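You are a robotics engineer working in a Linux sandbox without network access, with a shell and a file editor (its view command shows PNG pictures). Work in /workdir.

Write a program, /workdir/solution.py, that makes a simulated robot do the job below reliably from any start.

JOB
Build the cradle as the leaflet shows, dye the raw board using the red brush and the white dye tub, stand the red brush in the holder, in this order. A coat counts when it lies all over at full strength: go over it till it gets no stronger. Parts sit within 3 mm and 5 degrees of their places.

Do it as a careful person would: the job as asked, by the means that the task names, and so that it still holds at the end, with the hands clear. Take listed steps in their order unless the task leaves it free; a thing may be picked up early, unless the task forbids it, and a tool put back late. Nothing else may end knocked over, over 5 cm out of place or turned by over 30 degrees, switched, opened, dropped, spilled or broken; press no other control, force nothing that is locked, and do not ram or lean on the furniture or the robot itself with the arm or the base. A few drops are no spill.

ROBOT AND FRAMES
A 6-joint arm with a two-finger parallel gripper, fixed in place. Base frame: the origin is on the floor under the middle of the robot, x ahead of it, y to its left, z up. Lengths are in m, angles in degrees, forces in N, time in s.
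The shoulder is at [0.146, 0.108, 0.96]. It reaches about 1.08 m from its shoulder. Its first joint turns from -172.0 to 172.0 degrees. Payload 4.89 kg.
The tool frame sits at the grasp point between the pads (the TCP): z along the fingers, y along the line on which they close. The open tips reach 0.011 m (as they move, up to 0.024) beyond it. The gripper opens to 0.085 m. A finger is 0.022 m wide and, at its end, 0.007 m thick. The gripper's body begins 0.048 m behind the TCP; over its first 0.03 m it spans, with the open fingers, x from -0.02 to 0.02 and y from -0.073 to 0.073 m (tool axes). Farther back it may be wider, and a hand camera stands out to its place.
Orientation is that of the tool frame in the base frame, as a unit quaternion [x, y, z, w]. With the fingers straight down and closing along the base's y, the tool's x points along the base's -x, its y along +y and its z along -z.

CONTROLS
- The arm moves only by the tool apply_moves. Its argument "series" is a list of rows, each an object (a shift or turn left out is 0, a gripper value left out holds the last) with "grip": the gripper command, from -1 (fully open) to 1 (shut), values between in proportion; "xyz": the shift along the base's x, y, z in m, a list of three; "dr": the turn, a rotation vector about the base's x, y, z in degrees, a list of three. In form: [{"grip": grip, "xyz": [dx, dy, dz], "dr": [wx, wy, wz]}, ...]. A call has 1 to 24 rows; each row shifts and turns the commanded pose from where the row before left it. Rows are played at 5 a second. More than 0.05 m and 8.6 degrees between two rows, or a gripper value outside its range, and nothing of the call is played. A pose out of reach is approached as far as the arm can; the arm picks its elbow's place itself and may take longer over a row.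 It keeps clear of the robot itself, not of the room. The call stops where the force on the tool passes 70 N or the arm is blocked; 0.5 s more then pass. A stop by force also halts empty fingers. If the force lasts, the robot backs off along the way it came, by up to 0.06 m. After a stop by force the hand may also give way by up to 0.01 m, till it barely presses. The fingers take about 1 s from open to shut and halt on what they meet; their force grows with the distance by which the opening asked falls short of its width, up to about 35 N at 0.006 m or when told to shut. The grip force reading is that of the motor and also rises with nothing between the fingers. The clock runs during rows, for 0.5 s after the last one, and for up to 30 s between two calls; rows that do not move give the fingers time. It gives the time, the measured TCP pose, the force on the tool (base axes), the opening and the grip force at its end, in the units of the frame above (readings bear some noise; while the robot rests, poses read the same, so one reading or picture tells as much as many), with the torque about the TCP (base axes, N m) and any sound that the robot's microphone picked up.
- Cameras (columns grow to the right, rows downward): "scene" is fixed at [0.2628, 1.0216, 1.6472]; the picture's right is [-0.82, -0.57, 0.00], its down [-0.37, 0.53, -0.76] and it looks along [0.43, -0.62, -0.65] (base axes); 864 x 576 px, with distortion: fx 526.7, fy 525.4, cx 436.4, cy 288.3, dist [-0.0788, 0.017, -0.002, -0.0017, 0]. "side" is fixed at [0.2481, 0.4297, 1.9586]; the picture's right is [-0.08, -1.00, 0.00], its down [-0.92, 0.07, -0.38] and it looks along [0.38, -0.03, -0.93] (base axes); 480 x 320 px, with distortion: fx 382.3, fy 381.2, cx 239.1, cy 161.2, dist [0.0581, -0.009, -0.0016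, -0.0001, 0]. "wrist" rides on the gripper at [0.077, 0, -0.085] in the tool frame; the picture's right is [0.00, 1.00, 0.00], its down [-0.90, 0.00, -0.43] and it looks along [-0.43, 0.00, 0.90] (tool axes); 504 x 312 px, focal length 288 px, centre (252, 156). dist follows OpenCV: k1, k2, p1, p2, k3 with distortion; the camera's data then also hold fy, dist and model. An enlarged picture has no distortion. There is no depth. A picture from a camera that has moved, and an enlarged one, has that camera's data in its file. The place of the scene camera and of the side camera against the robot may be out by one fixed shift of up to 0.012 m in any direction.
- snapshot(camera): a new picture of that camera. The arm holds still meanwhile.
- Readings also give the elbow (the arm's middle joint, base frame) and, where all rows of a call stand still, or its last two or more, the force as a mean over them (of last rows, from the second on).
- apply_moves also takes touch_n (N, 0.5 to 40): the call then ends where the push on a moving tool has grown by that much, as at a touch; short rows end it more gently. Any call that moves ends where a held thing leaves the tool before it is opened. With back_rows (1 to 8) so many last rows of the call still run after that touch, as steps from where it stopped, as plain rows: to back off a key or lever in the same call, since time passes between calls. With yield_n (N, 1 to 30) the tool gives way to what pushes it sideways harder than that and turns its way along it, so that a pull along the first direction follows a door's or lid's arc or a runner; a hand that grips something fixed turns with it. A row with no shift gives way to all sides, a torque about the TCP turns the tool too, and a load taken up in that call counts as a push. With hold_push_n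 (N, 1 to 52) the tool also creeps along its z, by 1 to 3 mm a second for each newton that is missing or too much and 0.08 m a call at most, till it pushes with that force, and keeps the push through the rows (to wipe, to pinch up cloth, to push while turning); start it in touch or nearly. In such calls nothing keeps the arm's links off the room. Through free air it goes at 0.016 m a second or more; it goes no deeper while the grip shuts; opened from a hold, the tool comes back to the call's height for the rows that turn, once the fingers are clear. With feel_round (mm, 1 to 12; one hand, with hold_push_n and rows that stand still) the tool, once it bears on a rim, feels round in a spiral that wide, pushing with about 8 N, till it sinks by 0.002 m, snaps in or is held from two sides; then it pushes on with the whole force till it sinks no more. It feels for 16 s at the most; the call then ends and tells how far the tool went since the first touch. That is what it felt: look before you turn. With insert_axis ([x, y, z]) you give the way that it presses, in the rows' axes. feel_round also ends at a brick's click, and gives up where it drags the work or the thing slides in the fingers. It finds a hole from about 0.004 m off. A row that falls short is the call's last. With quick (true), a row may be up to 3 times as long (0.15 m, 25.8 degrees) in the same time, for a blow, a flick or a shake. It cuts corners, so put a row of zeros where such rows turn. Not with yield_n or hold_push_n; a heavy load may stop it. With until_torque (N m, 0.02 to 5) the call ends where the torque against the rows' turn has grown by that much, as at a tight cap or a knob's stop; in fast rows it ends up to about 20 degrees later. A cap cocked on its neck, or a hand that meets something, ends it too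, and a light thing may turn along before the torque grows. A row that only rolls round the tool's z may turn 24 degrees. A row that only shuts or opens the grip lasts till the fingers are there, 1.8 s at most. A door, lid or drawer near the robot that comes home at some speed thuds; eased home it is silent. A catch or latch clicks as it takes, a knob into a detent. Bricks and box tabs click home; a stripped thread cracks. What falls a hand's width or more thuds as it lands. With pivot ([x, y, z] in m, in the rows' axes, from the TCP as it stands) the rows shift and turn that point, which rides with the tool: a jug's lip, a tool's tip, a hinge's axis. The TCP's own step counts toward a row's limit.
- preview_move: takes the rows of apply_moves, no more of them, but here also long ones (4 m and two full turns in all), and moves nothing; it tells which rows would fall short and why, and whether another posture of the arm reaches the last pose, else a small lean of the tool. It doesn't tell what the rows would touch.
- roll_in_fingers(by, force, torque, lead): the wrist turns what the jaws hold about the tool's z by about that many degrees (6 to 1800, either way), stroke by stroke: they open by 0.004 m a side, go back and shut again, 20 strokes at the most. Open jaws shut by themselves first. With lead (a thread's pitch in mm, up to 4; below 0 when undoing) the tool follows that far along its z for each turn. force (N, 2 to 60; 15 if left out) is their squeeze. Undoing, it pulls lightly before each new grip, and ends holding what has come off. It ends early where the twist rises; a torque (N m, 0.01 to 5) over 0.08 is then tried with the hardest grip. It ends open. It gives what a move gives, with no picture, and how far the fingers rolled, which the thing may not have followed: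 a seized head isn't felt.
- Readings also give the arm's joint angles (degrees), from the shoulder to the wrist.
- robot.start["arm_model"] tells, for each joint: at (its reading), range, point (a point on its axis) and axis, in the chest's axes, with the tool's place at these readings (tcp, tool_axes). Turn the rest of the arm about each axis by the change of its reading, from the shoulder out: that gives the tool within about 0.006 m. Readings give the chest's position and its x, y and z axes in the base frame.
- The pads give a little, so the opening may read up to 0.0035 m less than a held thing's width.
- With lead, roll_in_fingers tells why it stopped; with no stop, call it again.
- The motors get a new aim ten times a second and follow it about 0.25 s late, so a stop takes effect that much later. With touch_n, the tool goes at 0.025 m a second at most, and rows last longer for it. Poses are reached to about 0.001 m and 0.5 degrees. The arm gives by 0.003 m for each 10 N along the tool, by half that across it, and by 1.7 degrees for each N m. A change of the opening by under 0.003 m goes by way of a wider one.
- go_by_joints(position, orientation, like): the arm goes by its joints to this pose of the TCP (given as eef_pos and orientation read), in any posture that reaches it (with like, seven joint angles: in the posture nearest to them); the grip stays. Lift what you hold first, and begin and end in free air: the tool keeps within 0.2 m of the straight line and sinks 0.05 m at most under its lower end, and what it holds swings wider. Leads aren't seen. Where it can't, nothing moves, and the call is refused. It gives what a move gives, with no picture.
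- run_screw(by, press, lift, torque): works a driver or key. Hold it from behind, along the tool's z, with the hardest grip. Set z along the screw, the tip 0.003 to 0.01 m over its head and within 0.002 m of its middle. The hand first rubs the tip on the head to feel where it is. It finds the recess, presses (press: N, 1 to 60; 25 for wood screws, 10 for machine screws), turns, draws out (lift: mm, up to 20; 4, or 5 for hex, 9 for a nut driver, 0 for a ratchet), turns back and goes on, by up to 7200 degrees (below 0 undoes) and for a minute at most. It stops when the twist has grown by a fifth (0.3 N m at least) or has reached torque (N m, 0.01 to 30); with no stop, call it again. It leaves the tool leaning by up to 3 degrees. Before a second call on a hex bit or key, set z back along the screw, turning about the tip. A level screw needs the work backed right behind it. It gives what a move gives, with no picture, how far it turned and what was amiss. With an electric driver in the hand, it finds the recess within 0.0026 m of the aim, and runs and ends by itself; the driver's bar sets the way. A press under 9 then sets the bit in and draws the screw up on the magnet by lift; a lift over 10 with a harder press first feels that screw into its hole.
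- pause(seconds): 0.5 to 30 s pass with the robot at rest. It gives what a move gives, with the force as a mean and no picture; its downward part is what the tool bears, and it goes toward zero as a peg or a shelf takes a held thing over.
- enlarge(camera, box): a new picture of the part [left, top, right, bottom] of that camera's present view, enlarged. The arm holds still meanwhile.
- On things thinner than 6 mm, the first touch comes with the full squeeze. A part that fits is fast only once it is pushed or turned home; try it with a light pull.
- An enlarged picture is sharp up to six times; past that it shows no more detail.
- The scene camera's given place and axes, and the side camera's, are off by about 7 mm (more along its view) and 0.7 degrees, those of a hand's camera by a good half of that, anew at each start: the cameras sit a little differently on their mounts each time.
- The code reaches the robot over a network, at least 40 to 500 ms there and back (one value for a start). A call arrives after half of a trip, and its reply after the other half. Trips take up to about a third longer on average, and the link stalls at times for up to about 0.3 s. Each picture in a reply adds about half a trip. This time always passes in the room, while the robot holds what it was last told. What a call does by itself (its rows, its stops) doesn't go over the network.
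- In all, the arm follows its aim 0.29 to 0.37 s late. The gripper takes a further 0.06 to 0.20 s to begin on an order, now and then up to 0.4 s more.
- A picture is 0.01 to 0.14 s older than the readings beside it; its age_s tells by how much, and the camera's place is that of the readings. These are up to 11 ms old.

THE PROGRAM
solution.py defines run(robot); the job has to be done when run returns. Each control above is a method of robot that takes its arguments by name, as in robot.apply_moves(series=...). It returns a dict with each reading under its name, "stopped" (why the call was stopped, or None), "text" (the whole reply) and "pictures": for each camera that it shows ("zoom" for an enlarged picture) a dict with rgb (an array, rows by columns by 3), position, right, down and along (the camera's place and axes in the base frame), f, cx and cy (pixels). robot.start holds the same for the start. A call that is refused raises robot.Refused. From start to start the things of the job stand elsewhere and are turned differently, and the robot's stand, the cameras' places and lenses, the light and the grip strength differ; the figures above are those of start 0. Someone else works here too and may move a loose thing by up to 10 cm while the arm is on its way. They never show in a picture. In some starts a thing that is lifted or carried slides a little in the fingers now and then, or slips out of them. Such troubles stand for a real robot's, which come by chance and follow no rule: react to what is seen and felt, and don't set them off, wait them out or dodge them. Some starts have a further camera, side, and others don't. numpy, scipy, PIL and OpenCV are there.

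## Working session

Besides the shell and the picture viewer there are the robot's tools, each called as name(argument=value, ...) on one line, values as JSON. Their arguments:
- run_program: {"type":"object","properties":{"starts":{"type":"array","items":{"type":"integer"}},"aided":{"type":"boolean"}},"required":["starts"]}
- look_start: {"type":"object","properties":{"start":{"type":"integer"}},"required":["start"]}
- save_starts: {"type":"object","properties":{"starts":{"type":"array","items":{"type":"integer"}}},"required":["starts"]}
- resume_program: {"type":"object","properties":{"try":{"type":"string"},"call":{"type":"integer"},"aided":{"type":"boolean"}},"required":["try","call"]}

Start 0 reads:
clock: 0.0
eef_pos: [0.4621, -0.1488, 1.2427]
orientation: [0.0, 1.0, 0.0, 0.0]
ft_force: [-0.1, -0.3, 0.5]
ft_torque: [0.0, -0.01, -0.01]
gripper_width: 0.0851
grasp_force: 0.0
joint angles: [-38.5, -9.5, 0.0, 83.9, 74.4, 90.0, -38.5]
elbow: [0.0092, 0.048, 1.3793]
chest position: [0.0, -0.0, 0.9601]
chest axes: [[1.0, -0.0002, 0.0], [0.0002, 1.0, 0.0], [0.0, 0.0, 1.0]]
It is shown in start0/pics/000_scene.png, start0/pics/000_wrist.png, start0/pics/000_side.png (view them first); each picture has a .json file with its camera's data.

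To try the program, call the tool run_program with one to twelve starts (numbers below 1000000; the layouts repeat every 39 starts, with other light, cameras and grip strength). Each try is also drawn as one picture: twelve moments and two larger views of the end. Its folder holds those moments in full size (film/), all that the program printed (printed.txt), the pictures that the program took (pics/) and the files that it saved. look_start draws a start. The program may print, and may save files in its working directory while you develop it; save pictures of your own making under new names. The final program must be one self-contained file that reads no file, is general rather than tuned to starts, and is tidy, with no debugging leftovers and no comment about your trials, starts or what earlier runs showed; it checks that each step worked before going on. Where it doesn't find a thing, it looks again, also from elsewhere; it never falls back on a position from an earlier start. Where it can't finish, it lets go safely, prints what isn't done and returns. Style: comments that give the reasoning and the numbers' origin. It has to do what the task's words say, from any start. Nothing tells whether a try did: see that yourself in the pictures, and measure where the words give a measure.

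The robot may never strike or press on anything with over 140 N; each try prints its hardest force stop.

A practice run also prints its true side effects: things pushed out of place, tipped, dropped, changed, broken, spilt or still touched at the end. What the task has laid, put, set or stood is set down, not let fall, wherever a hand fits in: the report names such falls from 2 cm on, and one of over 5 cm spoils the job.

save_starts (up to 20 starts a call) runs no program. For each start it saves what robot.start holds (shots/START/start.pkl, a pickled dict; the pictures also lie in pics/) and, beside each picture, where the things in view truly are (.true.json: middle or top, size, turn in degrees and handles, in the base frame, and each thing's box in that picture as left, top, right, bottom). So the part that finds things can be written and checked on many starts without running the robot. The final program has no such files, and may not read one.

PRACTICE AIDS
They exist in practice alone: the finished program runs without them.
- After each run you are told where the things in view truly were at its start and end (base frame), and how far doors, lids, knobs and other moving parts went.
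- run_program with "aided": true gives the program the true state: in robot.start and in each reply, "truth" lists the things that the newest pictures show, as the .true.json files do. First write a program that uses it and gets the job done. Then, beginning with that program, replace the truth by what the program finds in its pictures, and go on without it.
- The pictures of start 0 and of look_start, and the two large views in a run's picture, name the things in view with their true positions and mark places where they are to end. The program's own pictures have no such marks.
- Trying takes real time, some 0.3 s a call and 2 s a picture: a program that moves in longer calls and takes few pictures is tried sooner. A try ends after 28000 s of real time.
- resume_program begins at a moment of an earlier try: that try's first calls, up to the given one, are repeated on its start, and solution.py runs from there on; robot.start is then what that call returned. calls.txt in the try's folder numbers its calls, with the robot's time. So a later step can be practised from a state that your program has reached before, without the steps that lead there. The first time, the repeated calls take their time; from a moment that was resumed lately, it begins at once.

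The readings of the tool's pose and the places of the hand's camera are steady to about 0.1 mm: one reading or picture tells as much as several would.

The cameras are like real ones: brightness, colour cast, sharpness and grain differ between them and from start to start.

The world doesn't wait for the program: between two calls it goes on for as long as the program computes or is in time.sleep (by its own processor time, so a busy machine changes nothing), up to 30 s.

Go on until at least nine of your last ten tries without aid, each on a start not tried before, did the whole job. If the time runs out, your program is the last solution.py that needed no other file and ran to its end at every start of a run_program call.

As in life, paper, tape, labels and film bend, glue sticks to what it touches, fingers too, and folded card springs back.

```bash
cd /workdir; ls -laR . | head -60; cat start0/pics/*.json; nproc; free -g; python3 -c "import numpy, scipy, cv2, PIL; print(numpy.__version__, scipy.__version__, cv2.__version__, PIL.__version__)"; python3 --version
```

```text
.:
total 16
drwxr-xr-x  4 agent agent 4096 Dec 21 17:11 .
drwxr-xr-x 22 root  root  4096 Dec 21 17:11 ..
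drwxr-xr-x  2 agent agent 4096 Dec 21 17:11 pics
drwxr-xr-x  3 agent agent 4096 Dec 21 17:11 start0

./pics:
total 8
drwxr-xr-x 2 agent agent 4096 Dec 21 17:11 .
drwxr-xr-x 4 agent agent 4096 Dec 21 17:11 ..

./start0:
total 12
drwxr-xr-x 3 agent agent 4096 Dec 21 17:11 .
drwxr-xr-x 4 agent agent 4096 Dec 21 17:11 ..
drwxr-xr-x 2 agent agent 4096 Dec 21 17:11 pics

./start0/pics:
total 1116
drwxr-xr-x 2 agent agent   4096 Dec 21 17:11 .
drwxr-xr-x 3 agent agent   4096 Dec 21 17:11 ..
-rw-r--r-- 1 agent agent    277 Jan  1  1970 000_scene.json
-rw-r--r-- 1 agent agent 690268 Jan  1  1970 000_scene.png
-rw-r--r-- 1 agent agent    277 Jan  1  1970 000_side.json
-rw-r--r-- 1 agent agent 233404 Jan  1  1970 000_side.png
-rw-r--r-- 1 agent agent    190 Jan  1  1970 000_wrist.json
-rw-r--r-- 1 agent agent 194587 Jan  1  1970 000_wrist.png
{"position": [0.2628, 1.0216, 1.6472], "right": [-0.8208, -0.5713, 0.0], "down": [-0.3718, 0.5343, -0.7591], "along": [0.4337, -0.6231, -0.6509], "f": 526.7, "cx": 436.4, "cy": 288.3, "fy": 525.4, "dist": [-0.0788, 0.017, -0.002, -0.0017, 0], "model": "radial", "age_s": 0.076}{"position": [0.2481, 0.4297, 1.9586], "right": [-0.0772, -0.997, 0.0], "down": [-0.9235, 0.0715, -0.3769], "along": [0.3758, -0.0291, -0.9263], "f": 382.3, "cx": 239.1, "cy": 161.2, "fy": 381.2, "dist": [0.0581, -0.009, -0.0016, -0.0001, 0], "model": "radial", "age_s": 0.082}{"position": [0.386, -0.1487, 1.3266], "right": [0.0007, 1.0, 0.0009], "down": [0.9029, -0.001, 0.43], "along": [0.43, 0.0005, -0.9029], "f": 287.8, "cx": 252.0, "cy": 156.0, "age_s": 0.085}2
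               total        used        free      shared  buff/cache   available
Mem:               3           0           3           0           0           3
Swap:              0           0           0
2.3.5 1.16.1 4.12.0 12.3.0
Python 3.13.15
```

View /workdir/start0/pics/000_scene.png

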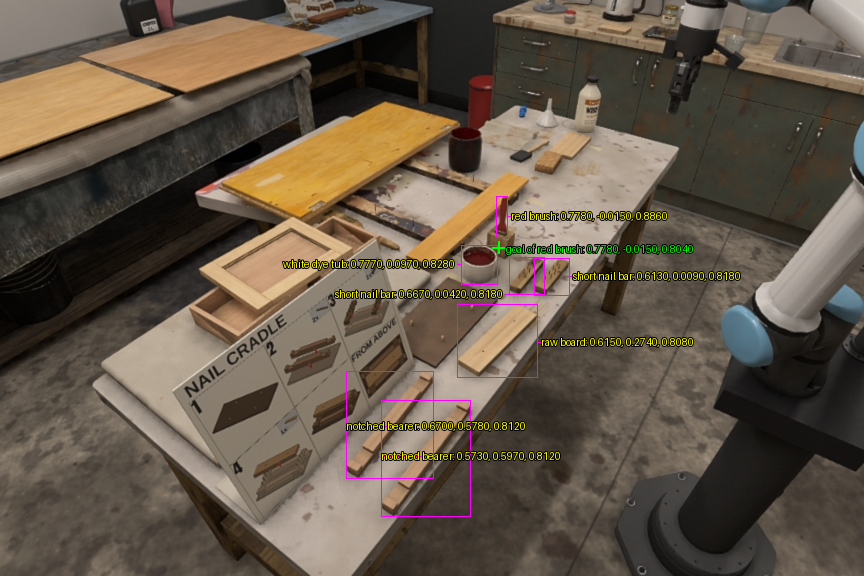

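View /workdir/start0/pics/000_wrist.png

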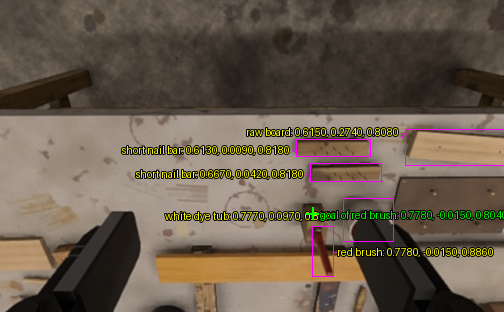

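View /workdir/start0/pics/000_side.png

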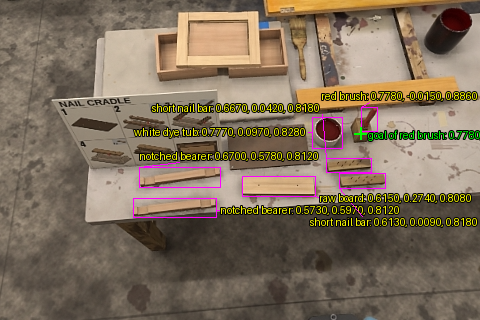

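save_starts(starts=[0,1,2,3,4,5,6,7,8,9,10,11,12,13,14,15,16,17,18,19])

```text
shots/0: start.pkl, pics/000_scene.true.json, pics/000_wrist.true.json, pics/000_side.true.json
shots/1: start.pkl, pics/000_scene.true.json, pics/000_wrist.true.json, pics/000_side.true.json
shots/2: start.pkl, pics/000_scene.true.json, pics/000_wrist.true.json, pics/000_side.true.json
shots/3: start.pkl, pics/000_scene.true.json, pics/000_wrist.true.json, pics/000_side.true.json
shots/4: start.pkl, pics/000_scene.true.json, pics/000_wrist.true.json, pics/000_side.true.json
shots/5: start.pkl, pics/000_scene.true.json, pics/000_wrist.true.json, pics/000_side.true.json
shots/6: start.pkl, pics/000_scene.true.json, pics/000_wrist.true.json, pics/000_side.true.json
shots/7: start.pkl, pics/000_scene.true.json, pics/000_wrist.true.json, pics/000_side.true.json
shots/8: start.pkl, pics/000_scene.true.json, pics/000_wrist.true.json, pics/000_side.true.json
shots/9: start.pkl, pics/000_scene.true.json, pics/000_wrist.true.json, pics/000_side.true.json
shots/10: start.pkl, pics/000_scene.true.json, pics/000_wrist.true.json, pics/000_side.true.json
shots/11: start.pkl, pics/000_scene.true.json, pics/000_wrist.true.json, pics/000_side.true.json
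shots/12: start.pkl, pics/000_scene.true.json, pics/000_wrist.true.json, pics/000_side.true.json
shots/13: start.pkl, pics/000_scene.true.json, pics/000_wrist.true.json, pics/000_side.true.json
shots/14: start.pkl, pics/000_scene.true.json, pics/000_wrist.true.json, pics/000_side.true.json
shots/15: start.pkl, pics/000_scene.true.json, pics/000_wrist.true.json, pics/000_side.true.json
shots/16: start.pkl, pics/000_scene.true.json, pics/000_wrist.true.json, pics/000_side.true.json
shots/17: start.pkl, pics/000_scene.true.json, pics/000_wrist.true.json, pics/000_side.true.json
shots/18: start.pkl, pics/000_scene.true.json, pics/000_wrist.true.json, pics/000_side.true.json
shots/19: start.pkl, pics/000_scene.true.json, pics/000_wrist.true.json, pics/000_side.true.json
```

```bash
cd /workdir; cat > solution.py <<'EOF'
import numpy as np
def run(robot):
    s = robot.start
    for k,v in s.items():
        if k!='pictures': print(k, v)
    for box in ([160,230,430,530],[180,300,330,450],[260,270,400,400],[200,400,330,530],[300,330,430,460],[330,230,420,350],[390,180,590,390],[330,350,500,530]):
        r = robot.enlarge(camera='scene', box=box)
        print(r['text'])
        print({k:(v.shape if k=='rgb' else v) for k,v in r['pictures']['zoom'].items()})
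EOF
```

```text
(no output)
```

run_program(starts=[0], aided=true)

```text
start 0: the program ran to its end; ended at 1 s after 8 calls; force stops 0; side effects: none; picture: runs/002_start0/film.png
truly, at the start (base frame, m): notched bearer middle [0.573, 0.597, 0.812], turned 92.0 degrees; short nail bar middle [0.613, 0.009, 0.818], turned 0.0 degrees; notched bearer middle [0.67, 0.578, 0.812], turned -86.0 degrees; short nail bar middle [0.667, 0.042, 0.818], turned 1.0 degrees; raw board middle [0.615, 0.274, 0.808], turned -95.0 degrees; red brush middle [0.778, -0.015, 0.886], turned -90.0 degrees; white dye tub middle [0.777, 0.097, 0.828], turned -91.0 degrees; holder top [0.778, -0.015, 0.804], turned -90.0 degrees
truly, at the end (base frame, m): notched bearer middle [0.573, 0.597, 0.812], turned 92.0 degrees; short nail bar middle [0.613, 0.009, 0.818], turned 0.0 degrees; notched bearer middle [0.67, 0.578, 0.812], turned -86.0 degrees; short nail bar middle [0.667, 0.042, 0.818], turned 1.0 degrees; raw board middle [0.615, 0.274, 0.808], turned -95.0 degrees; red brush middle [0.778, -0.015, 0.886], turned -90.0 degrees; white dye tub middle [0.777, 0.097, 0.828], turned -91.0 degrees; holder top [0.778, -0.015, 0.804], turned -90.0 degrees
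[-1.0, 0.0001, -0.0001], [0.0001, 1.0, -0.0005], [0.0001, -0.0005, -1.0]]}
1.85 times; it has an f, cx and cy of its own
{'position': array([0.2628, 1.0216, 1.6472]), 'right': array([-0.8208, -0.5713,  0.    ]), 'down': array([-0.3718,  0.5343, -0.7591]), 'along': array([ 0.4337, -0.6231, -0.6509]), 'f': 974.1, 'cx': 702.6, 'cy': 109.7, 'age_s': 0.096, 'rgb': (576, 864, 3)}
3.72 times; it has an f, cx and cy of its own
{'position': array([0.2628, 1.0216, 1.6472]), 'right': array([-0.8208, -0.5713,  0.    ]), 'down': array([-0.3718,  0.5343, -0.7591]), 'along': array([ 0.4337, -0.6231, -0.6509]), 'f': 1960.3, 'cx': 1119.1, 'cy': -44.1, 'age_s': 0.1, 'rgb': (576, 864, 3)}
4.37 times; it has an f, cx and cy of its own
{'position': array([0.2628, 1.0216, 1.6472]), 'right': array([-0.8208, -0.5713,  0.    ]), 'down': array([-0.3718,  0.5343, -0.7591]), 'along': array([ 0.4337, -0.6231, -0.6509]), 'f': 2300.2, 'cx': 900.9, 'cy': 80.3, 'age_s': 0.093, 'rgb': (576, 864, 3)}
4.18 times; it has an f, cx and cy of its own
{'position': array([0.2628, 1.0216, 1.6472]), 'right': array([-0.8208, -0.5713,  0.    ]), 'down': array([-0.3718,  0.5343, -0.7591]), 'along': array([ 0.4337, -0.6231, -0.6509]), 'f': 2200.8, 'cx': 1164.8, 'cy': -471.7, 'age_s': 0.073, 'rgb': (576, 864, 3)}
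4.33 times; it has an f, cx and cy of its own
{'position': array([0.2628, 1.0216, 1.6472]), 'right': array([-0.8208, -0.5713,  0.    ]), 'down': array([-0.3718,  0.5343, -0.7591]), 'along': array([ 0.4337, -0.6231, -0.6509]), 'f': 2282.1, 'cx': 745.2, 'cy': -181.2, 'age_s': 0.087, 'rgb': (576, 864, 3)}
4.77 times; it has an f, cx and cy of its own
{'position': array([0.2628, 1.0216, 1.6472]), 'right': array([-0.8208, -0.5713,  0.    ]), 'down': array([-0.3718,  0.5343, -0.7591]), 'along': array([ 0.4337, -0.6231, -0.6509]), 'f': 2514.1, 'cx': 725.7, 'cy': 279.3, 'age_s': 0.091, 'rgb': (576, 864, 3)}
2.71 times; it has an f, cx and cy of its own
{'position': array([0.2628, 1.0216, 1.6472]), 'right': array([-0.8208, -0.5713,  0.    ]), 'down': array([-0.3718,  0.5343, -0.7591]), 'along': array([ 0.4337, -0.6231, -0.6509]), 'f': 1425.8, 'cx': 284.5, 'cy': 296.5, 'age_s': 0.094, 'rgb': (576, 864, 3)}
3.10 times; it has an f, cx and cy of its own
{'position': array([0.2628, 1.0216, 1.6472]), 'right': array([-0.8208, -0.5713,  0.    ]), 'down': array([-0.3718,  0.5343, -0.7591]), 'along': array([ 0.4337, -0.6231, -0.6509]), 'f': 1633.0, 'cx': 499.0, 'cy': -192.2, 'age_s': 0.088, 'rgb': (576, 864, 3)}
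```

```bash
cd /workdir; ls -R runs | head -60; head -c 6000 runs/002_start0/printed.txt; cat shots/0/pics/000_scene.true.json
```

```text
runs:
002_start0

runs/002_start0:
calls.txt
film
film.png
pics
printed.txt
solution.py

runs/002_start0/film:
00_0s.png
01_0s.png
02_0s.png
03_0s.png
04_0s.png
05_0s.png
06_1s.png
07_1s.png
08_1s.png
09_1s.png
10_1s.png
11_1s.png

runs/002_start0/pics:
000_scene.json
000_scene.png
000_side.json
000_side.png
000_wrist.json
000_wrist.png
001_zoom.json
001_zoom.png
002_zoom.json
002_zoom.png
003_zoom.json
003_zoom.png
004_zoom.json
004_zoom.png
005_zoom.json
005_zoom.png
006_zoom.json
006_zoom.png
007_zoom.json
007_zoom.png
008_zoom.json
008_zoom.png
stopped None
text clock: 0.0
eef_pos: [0.4621, -0.1488, 1.2427]
orientation: [0.0, 1.0, 0.0, 0.0]
ft_force: [-0.1, -0.3, 0.5]
ft_torque: [0.0, -0.01, -0.01]
gripper_width: 0.0851
grasp_force: 0.0
joint angles: [-38.5, -9.5, 0.0, 83.9, 74.4, 90.0, -38.5]
elbow: [0.0092, 0.048, 1.3793]
chest position: [0.0, -0.0, 0.9601]
chest axes: [[1.0, -0.0002, 0.0], [0.0002, 1.0, 0.0], [0.0, 0.0, 1.0]]
clock 0.0
eef_pos [0.4621, -0.1488, 1.2427]
orientation [0.0, 1.0, 0.0, 0.0]
ft_force [-0.1, -0.3, 0.5]
ft_torque [0.0, -0.01, -0.01]
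gripper_width 0.0851
grasp_force 0.0
joint angles [-38.5, -9.5, 0.0, 83.9, 74.4, 90.0, -38.5]
elbow [0.0092, 0.048, 1.3793]
chest position [0.0, -0.0, 0.9601]
chest axes [[1.0, -0.0002, 0.0], [0.0002, 1.0, 0.0], [0.0, 0.0, 1.0]]
truth [{'name': 'notched bearer', 'centre': [0.573, 0.597, 0.812], 'size': [0.25, 0.024, 0.024], 'yaw': 92.0, 'tilt': 0, 'foot_top_z': [0.8, 0.824]}, {'name': 'short nail bar', 'centre': [0.613, 0.009, 0.818], 'size': [0.03, 0.136, 0.036], 'yaw': 0.0, 'tilt': 0, 'foot_top_z': [0.8, 0.836]}, {'name': 'notched bearer', 'centre': [0.67, 0.578, 0.812], 'size': [0.25, 0.024, 0.024], 'yaw': -86.0, 'tilt': 0, 'foot_top_z': [0.8, 0.824]}, {'name': 'short nail bar', 'centre': [0.667, 0.042, 0.818], 'size': [0.03, 0.136, 0.036], 'yaw': 1.0, 'tilt': 0, 'foot_top_z': [0.8, 0.836]}, {'name': 'raw board', 'centre': [0.615, 0.274, 0.808], 'size': [0.224, 0.056, 0.017], 'yaw': -95.0, 'tilt': 0, 'foot_top_z': [0.8, 0.817]}, {'name': 'red brush', 'centre': [0.778, -0.015, 0.886], 'size': [0.012, 0.028, 0.165], 'yaw': -90.0, 'tilt': 0, 'foot_top_z': [0.804, 0.969]}, {'name': 'white dye tub', 'centre': [0.777, 0.097, 0.828], 'size': [0.088, 0.086, 0.056], 'yaw': -91.0, 'tilt': 0, 'foot_top_z': [0.8, 0.856]}, {'name': 'holder', 'top': [0.778, -0.015, 0.804], 'size': [0.017, 0.033], 'yaw': -90.0}]
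arm_model {'at': [-38.49, -9.51, 0.0, 83.88, 74.39, 90.02, -38.49], 'range': [[-170.0, 170.0], [-95.0, 112.0], [0.0, 0.0], [2.0, 164.0], [-66.0, 273.0], [-170.0, 170.0], [-175.0, 175.0]], 'point': [[0.06, 0.0, 0.0], [0.1459, 0.108, 0.0], [0.1459, 0.108, 0.0], [0.0094, 0.0492, 0.4192], [0.3049, -0.1858, 0.5248], [0.3839, -0.0864, 0.5248], [0.4622, -0.1487, 0.4248]], 'axis': [[0.0, 0.0, 1.0], [0.6224, 0.7827, 0.0], [0.0, 0.0, 0.0], [0.6224, 0.7827, 0.0], [-0.6224, -0.7827, 0.0], [-0.7827, 0.6224, -0.0004], [0.0001, -0.0005, -1.0]], 'slides': [False, False, False, False, False, False, False], 'tcp': [0.4622, -0.1487, 0.2828], 'tool_axes': [[-1.0, 0.0001, -0.0001], [0.0001, 1.0, -0.0005], [0.0001, -0.0005, -1.0]]}
1.85 times; it has an f, cx and cy of its own
{'position': array([0.2628, 1.0216, 1.6472]), 'right': array([-0.8208, -0.5713,  0.    ]), 'down': array([-0.3718,  0.5343, -0.7591]), 'along': array([ 0.4337, -0.6231, -0.6509]), 'f': 974.1, 'cx': 702.6, 'cy': 109.7, 'age_s': 0.096, 'rgb': (576, 864, 3)}
3.72 times; it has an f, cx and cy of its own
{'position': array([0.2628, 1.0216, 1.6472]), 'right': array([-0.8208, -0.5713,  0.    ]), 'down': array([-0.3718,  0.5343, -0.7591]), 'along': array([ 0.4337, -0.6231, -0.6509]), 'f': 1960.3, 'cx': 1119.1, 'cy': -44.1, 'age_s': 0.1, 'rgb': (576, 864, 3)}
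4.37 times; it has an f, cx and cy of its own
{'position': array([0.2628, 1.0216, 1.6472]), 'right': array([-0.8208, -0.5713,  0.    ]), 'down': array([-0.3718,  0.5343, -0.7591]), 'along': array([ 0.4337, -0.6231, -0.6509]), 'f': 2300.2, 'cx': 900.9, 'cy': 80.3, 'age_s': 0.093, 'rgb': (576, 864, 3)}
4.18 times; it has an f, cx and cy of its own
{'position': array([0.2628, 1.0216, 1.6472]), 'right': array([-0.8208, -0.5713,  0.    ]), 'down': array([-0.3718,  0.5343, -0.7591]), 'along': array([ 0.4337, -0.6231, -0.6509]), 'f': 2200.8, 'cx': 1164.8, 'cy': -471.7, 'age_s': 0.073, 'rgb': (576, 864, 3)}
4.33 times; it has an f, cx and cy of its own
{'position': array([0.2628, 1.0216, 1.6472]), 'right': array([-0.8208, -0.5713,  0.    ]), 'down': array([-0.3718,  0.5343, -0.7591]), 'along': array([ 0.4337, -0.6231, -0.6509]), 'f': 2282.1, 'cx': 745.2, 'cy': -181.2, 'age_s': 0.087, 'rgb': (576, 864, 3)}
4.77 times; it has an f, cx and cy of its own
{'position': array([0.2628, 1.0216, 1.6472]), 'right': array([-0.8208, -0.5713,  0.    ]), 'down': array([-0.3718,  0.5343, -0.7591]), 'along': array([ 0.4337, -0.6231, -0.6509]), 'f': 2514.1, 'cx': 725.7, 'cy': 279.3, 'age_s': 0.091, 'rgb': (576, 864, 3)}
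2.71 times; it has an f, cx and cy of its own
{'position': array([0.2628, 1.0216, 1.6472]), 'right': array([-0.8208, -0.5713,  0.    ]), 'down': array([-0.3718,  0.5343, -0.7591]), 'along': array([ 0.4337, -0.6231, -0.6509]), 'f': 1425.8, 'cx': 284.5, 'cy': 296.5, 'age_s': 0.094, 'rgb': (576, 864, 3)}
3.10 times; it has an f, cx and cy of its own
{'position': array([0.2628, 1.0216, 1.6472]), 'right': array([-0.8208, -0.5713,  0.    ]), 'down': array([-0.3718,  0.5343, -0.7591]), 'along': array([ 0.4337, -0.6231, -0.6509]), 'f': 1633.0, 'cx': 499.0, 'cy': -192.2, 'age_s': 0.088, 'rgb': (576, 864, 3)}
{"time_s": 0.0, "things": [{"name": "notched bearer", "centre": [0.573, 0.597, 0.812], "size": [0.25, 0.024, 0.024], "yaw": 92.0, "tilt": 0, "foot_top_z": [0.8, 0.824], "box": [381, 400, 470, 516]}, {"name": "short nail bar", "centre": [0.613, 0.009, 0.818], "size": [0.03, 0.136, 0.036], "yaw": 0.0, "tilt": 0, "foot_top_z": [0.8, 0.836], "box": [534, 258, 569, 295]}, {"name": "notched bearer", "centre": [0.67, 0.578, 0.812], "size": [0.25, 0.024, 0.024], "yaw": -86.0, "tilt": 0, "foot_top_z": [0.8, 0.824], "box": [346, 371, 433, 478]}, {"name": "short nail bar", "centre": [0.667, 0.042, 0.818], "size": [0.03, 0.136, 0.036], "yaw": 1.0, "tilt": 0, "foot_top_z": [0.8, 0.836], "box": [509, 257, 544, 294]}, {"name": "raw board", "centre": [0.615, 0.274, 0.808], "size": [0.224, 0.056, 0.017], "yaw": -95.0, "tilt": 0, "foot_top_z": [0.8, 0.817], "box": [457, 304, 537, 377]}, {"name": "red brush", "centre": [0.778, -0.015, 0.886], "size": [0.012, 0.028, 0.165], "yaw": -90.0, "tilt": 0, "foot_top_z": [0.804, 0.969], "box": [496, 196, 507, 237]}, {"name": "white dye tub", "centre": [0.777, 0.097, 0.828], "size": [0.088, 0.086, 0.056], "yaw": -91.0, "tilt": 0, "foot_top_z": [0.8, 0.856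], "box": [461, 245, 497, 284]}, {"name": "holder", "top": [0.778, -0.015, 0.804], "size": [0.017, 0.033], "yaw": -90.0}]}
```

View /workdir/runs/002_start0/pics/001_zoom.png

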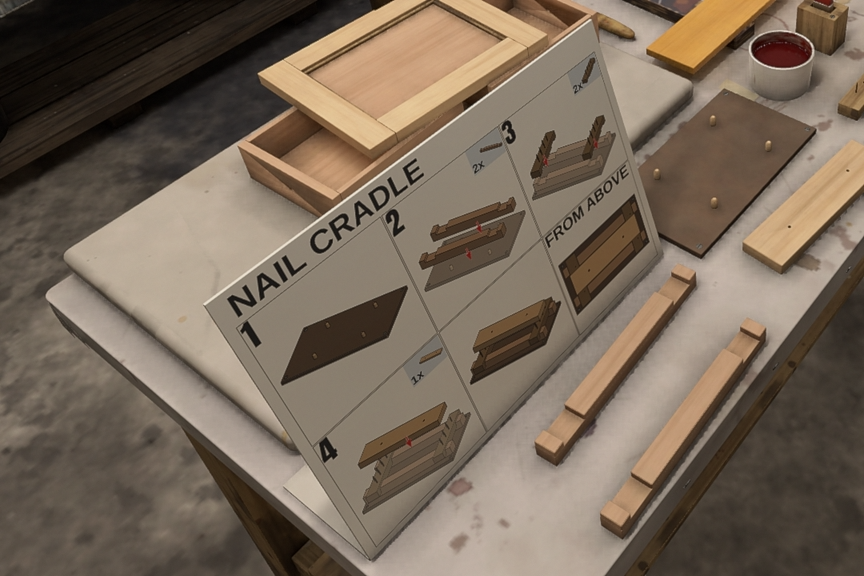

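View /workdir/runs/002_start0/pics/007_zoom.png

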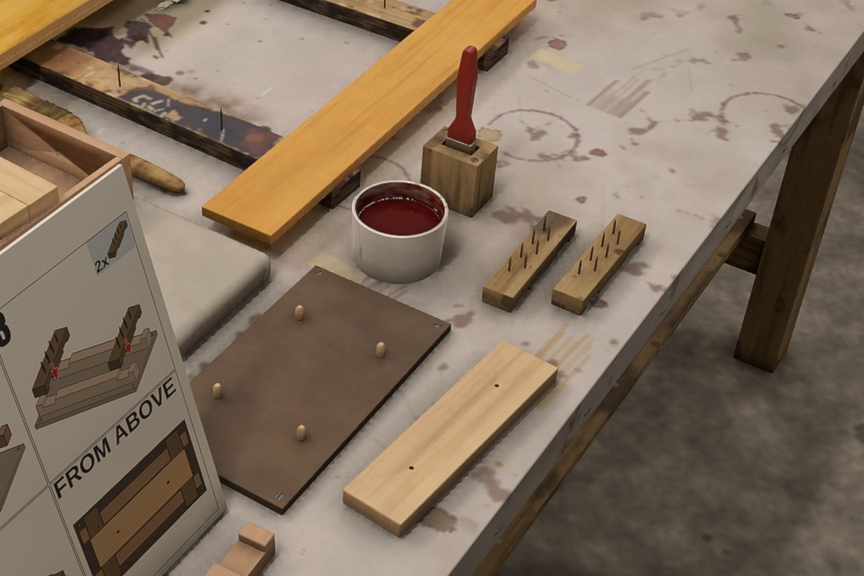

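View /workdir/runs/002_start0/pics/008_zoom.png

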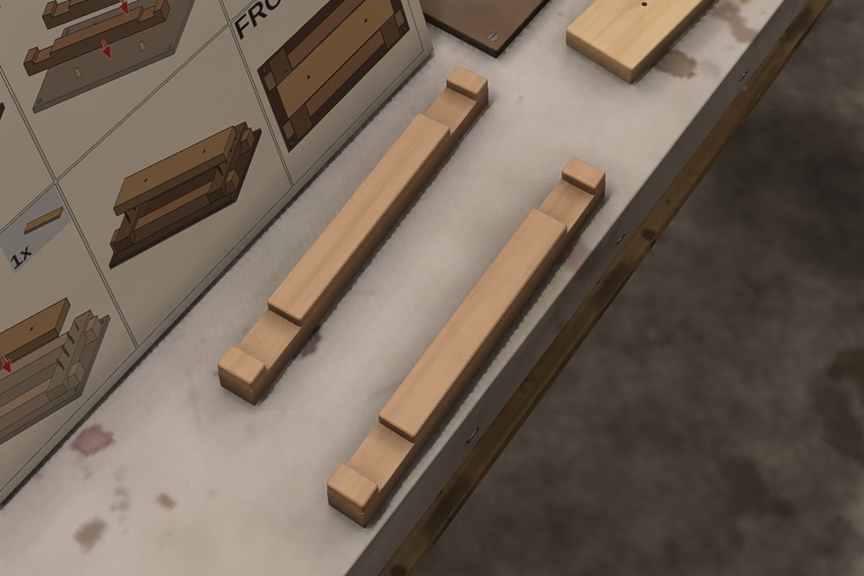

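View /workdir/runs/002_start0/pics/003_zoom.png

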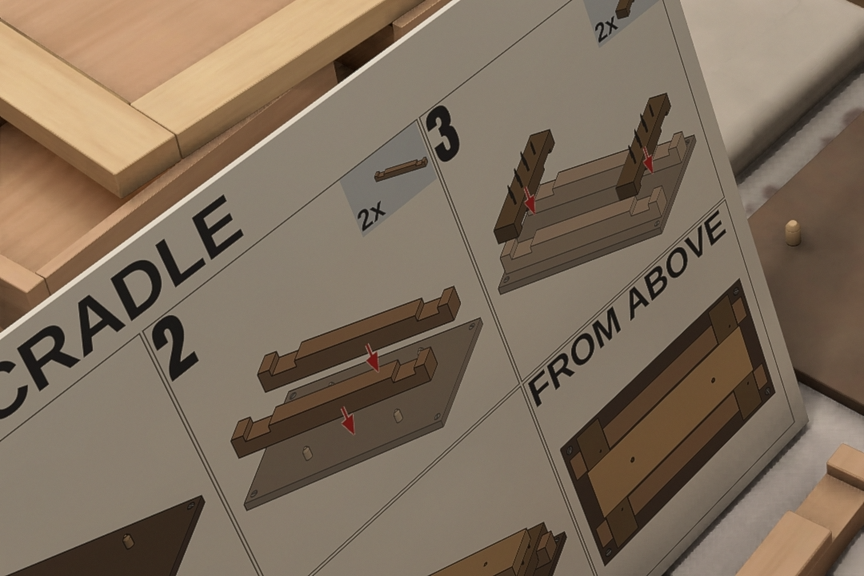

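save_starts(starts=[20,21,22,23,24])

```text
shots/20: start.pkl, pics/000_scene.true.json, pics/000_wrist.true.json, pics/000_side.true.json
shots/21: start.pkl, pics/000_scene.true.json, pics/000_wrist.true.json, pics/000_side.true.json
shots/22: start.pkl, pics/000_scene.true.json, pics/000_wrist.true.json, pics/000_side.true.json
shots/23: start.pkl, pics/000_scene.true.json, pics/000_wrist.true.json, pics/000_side.true.json
shots/24: start.pkl, pics/000_scene.true.json, pics/000_wrist.true.json, pics/000_side.true.json
```

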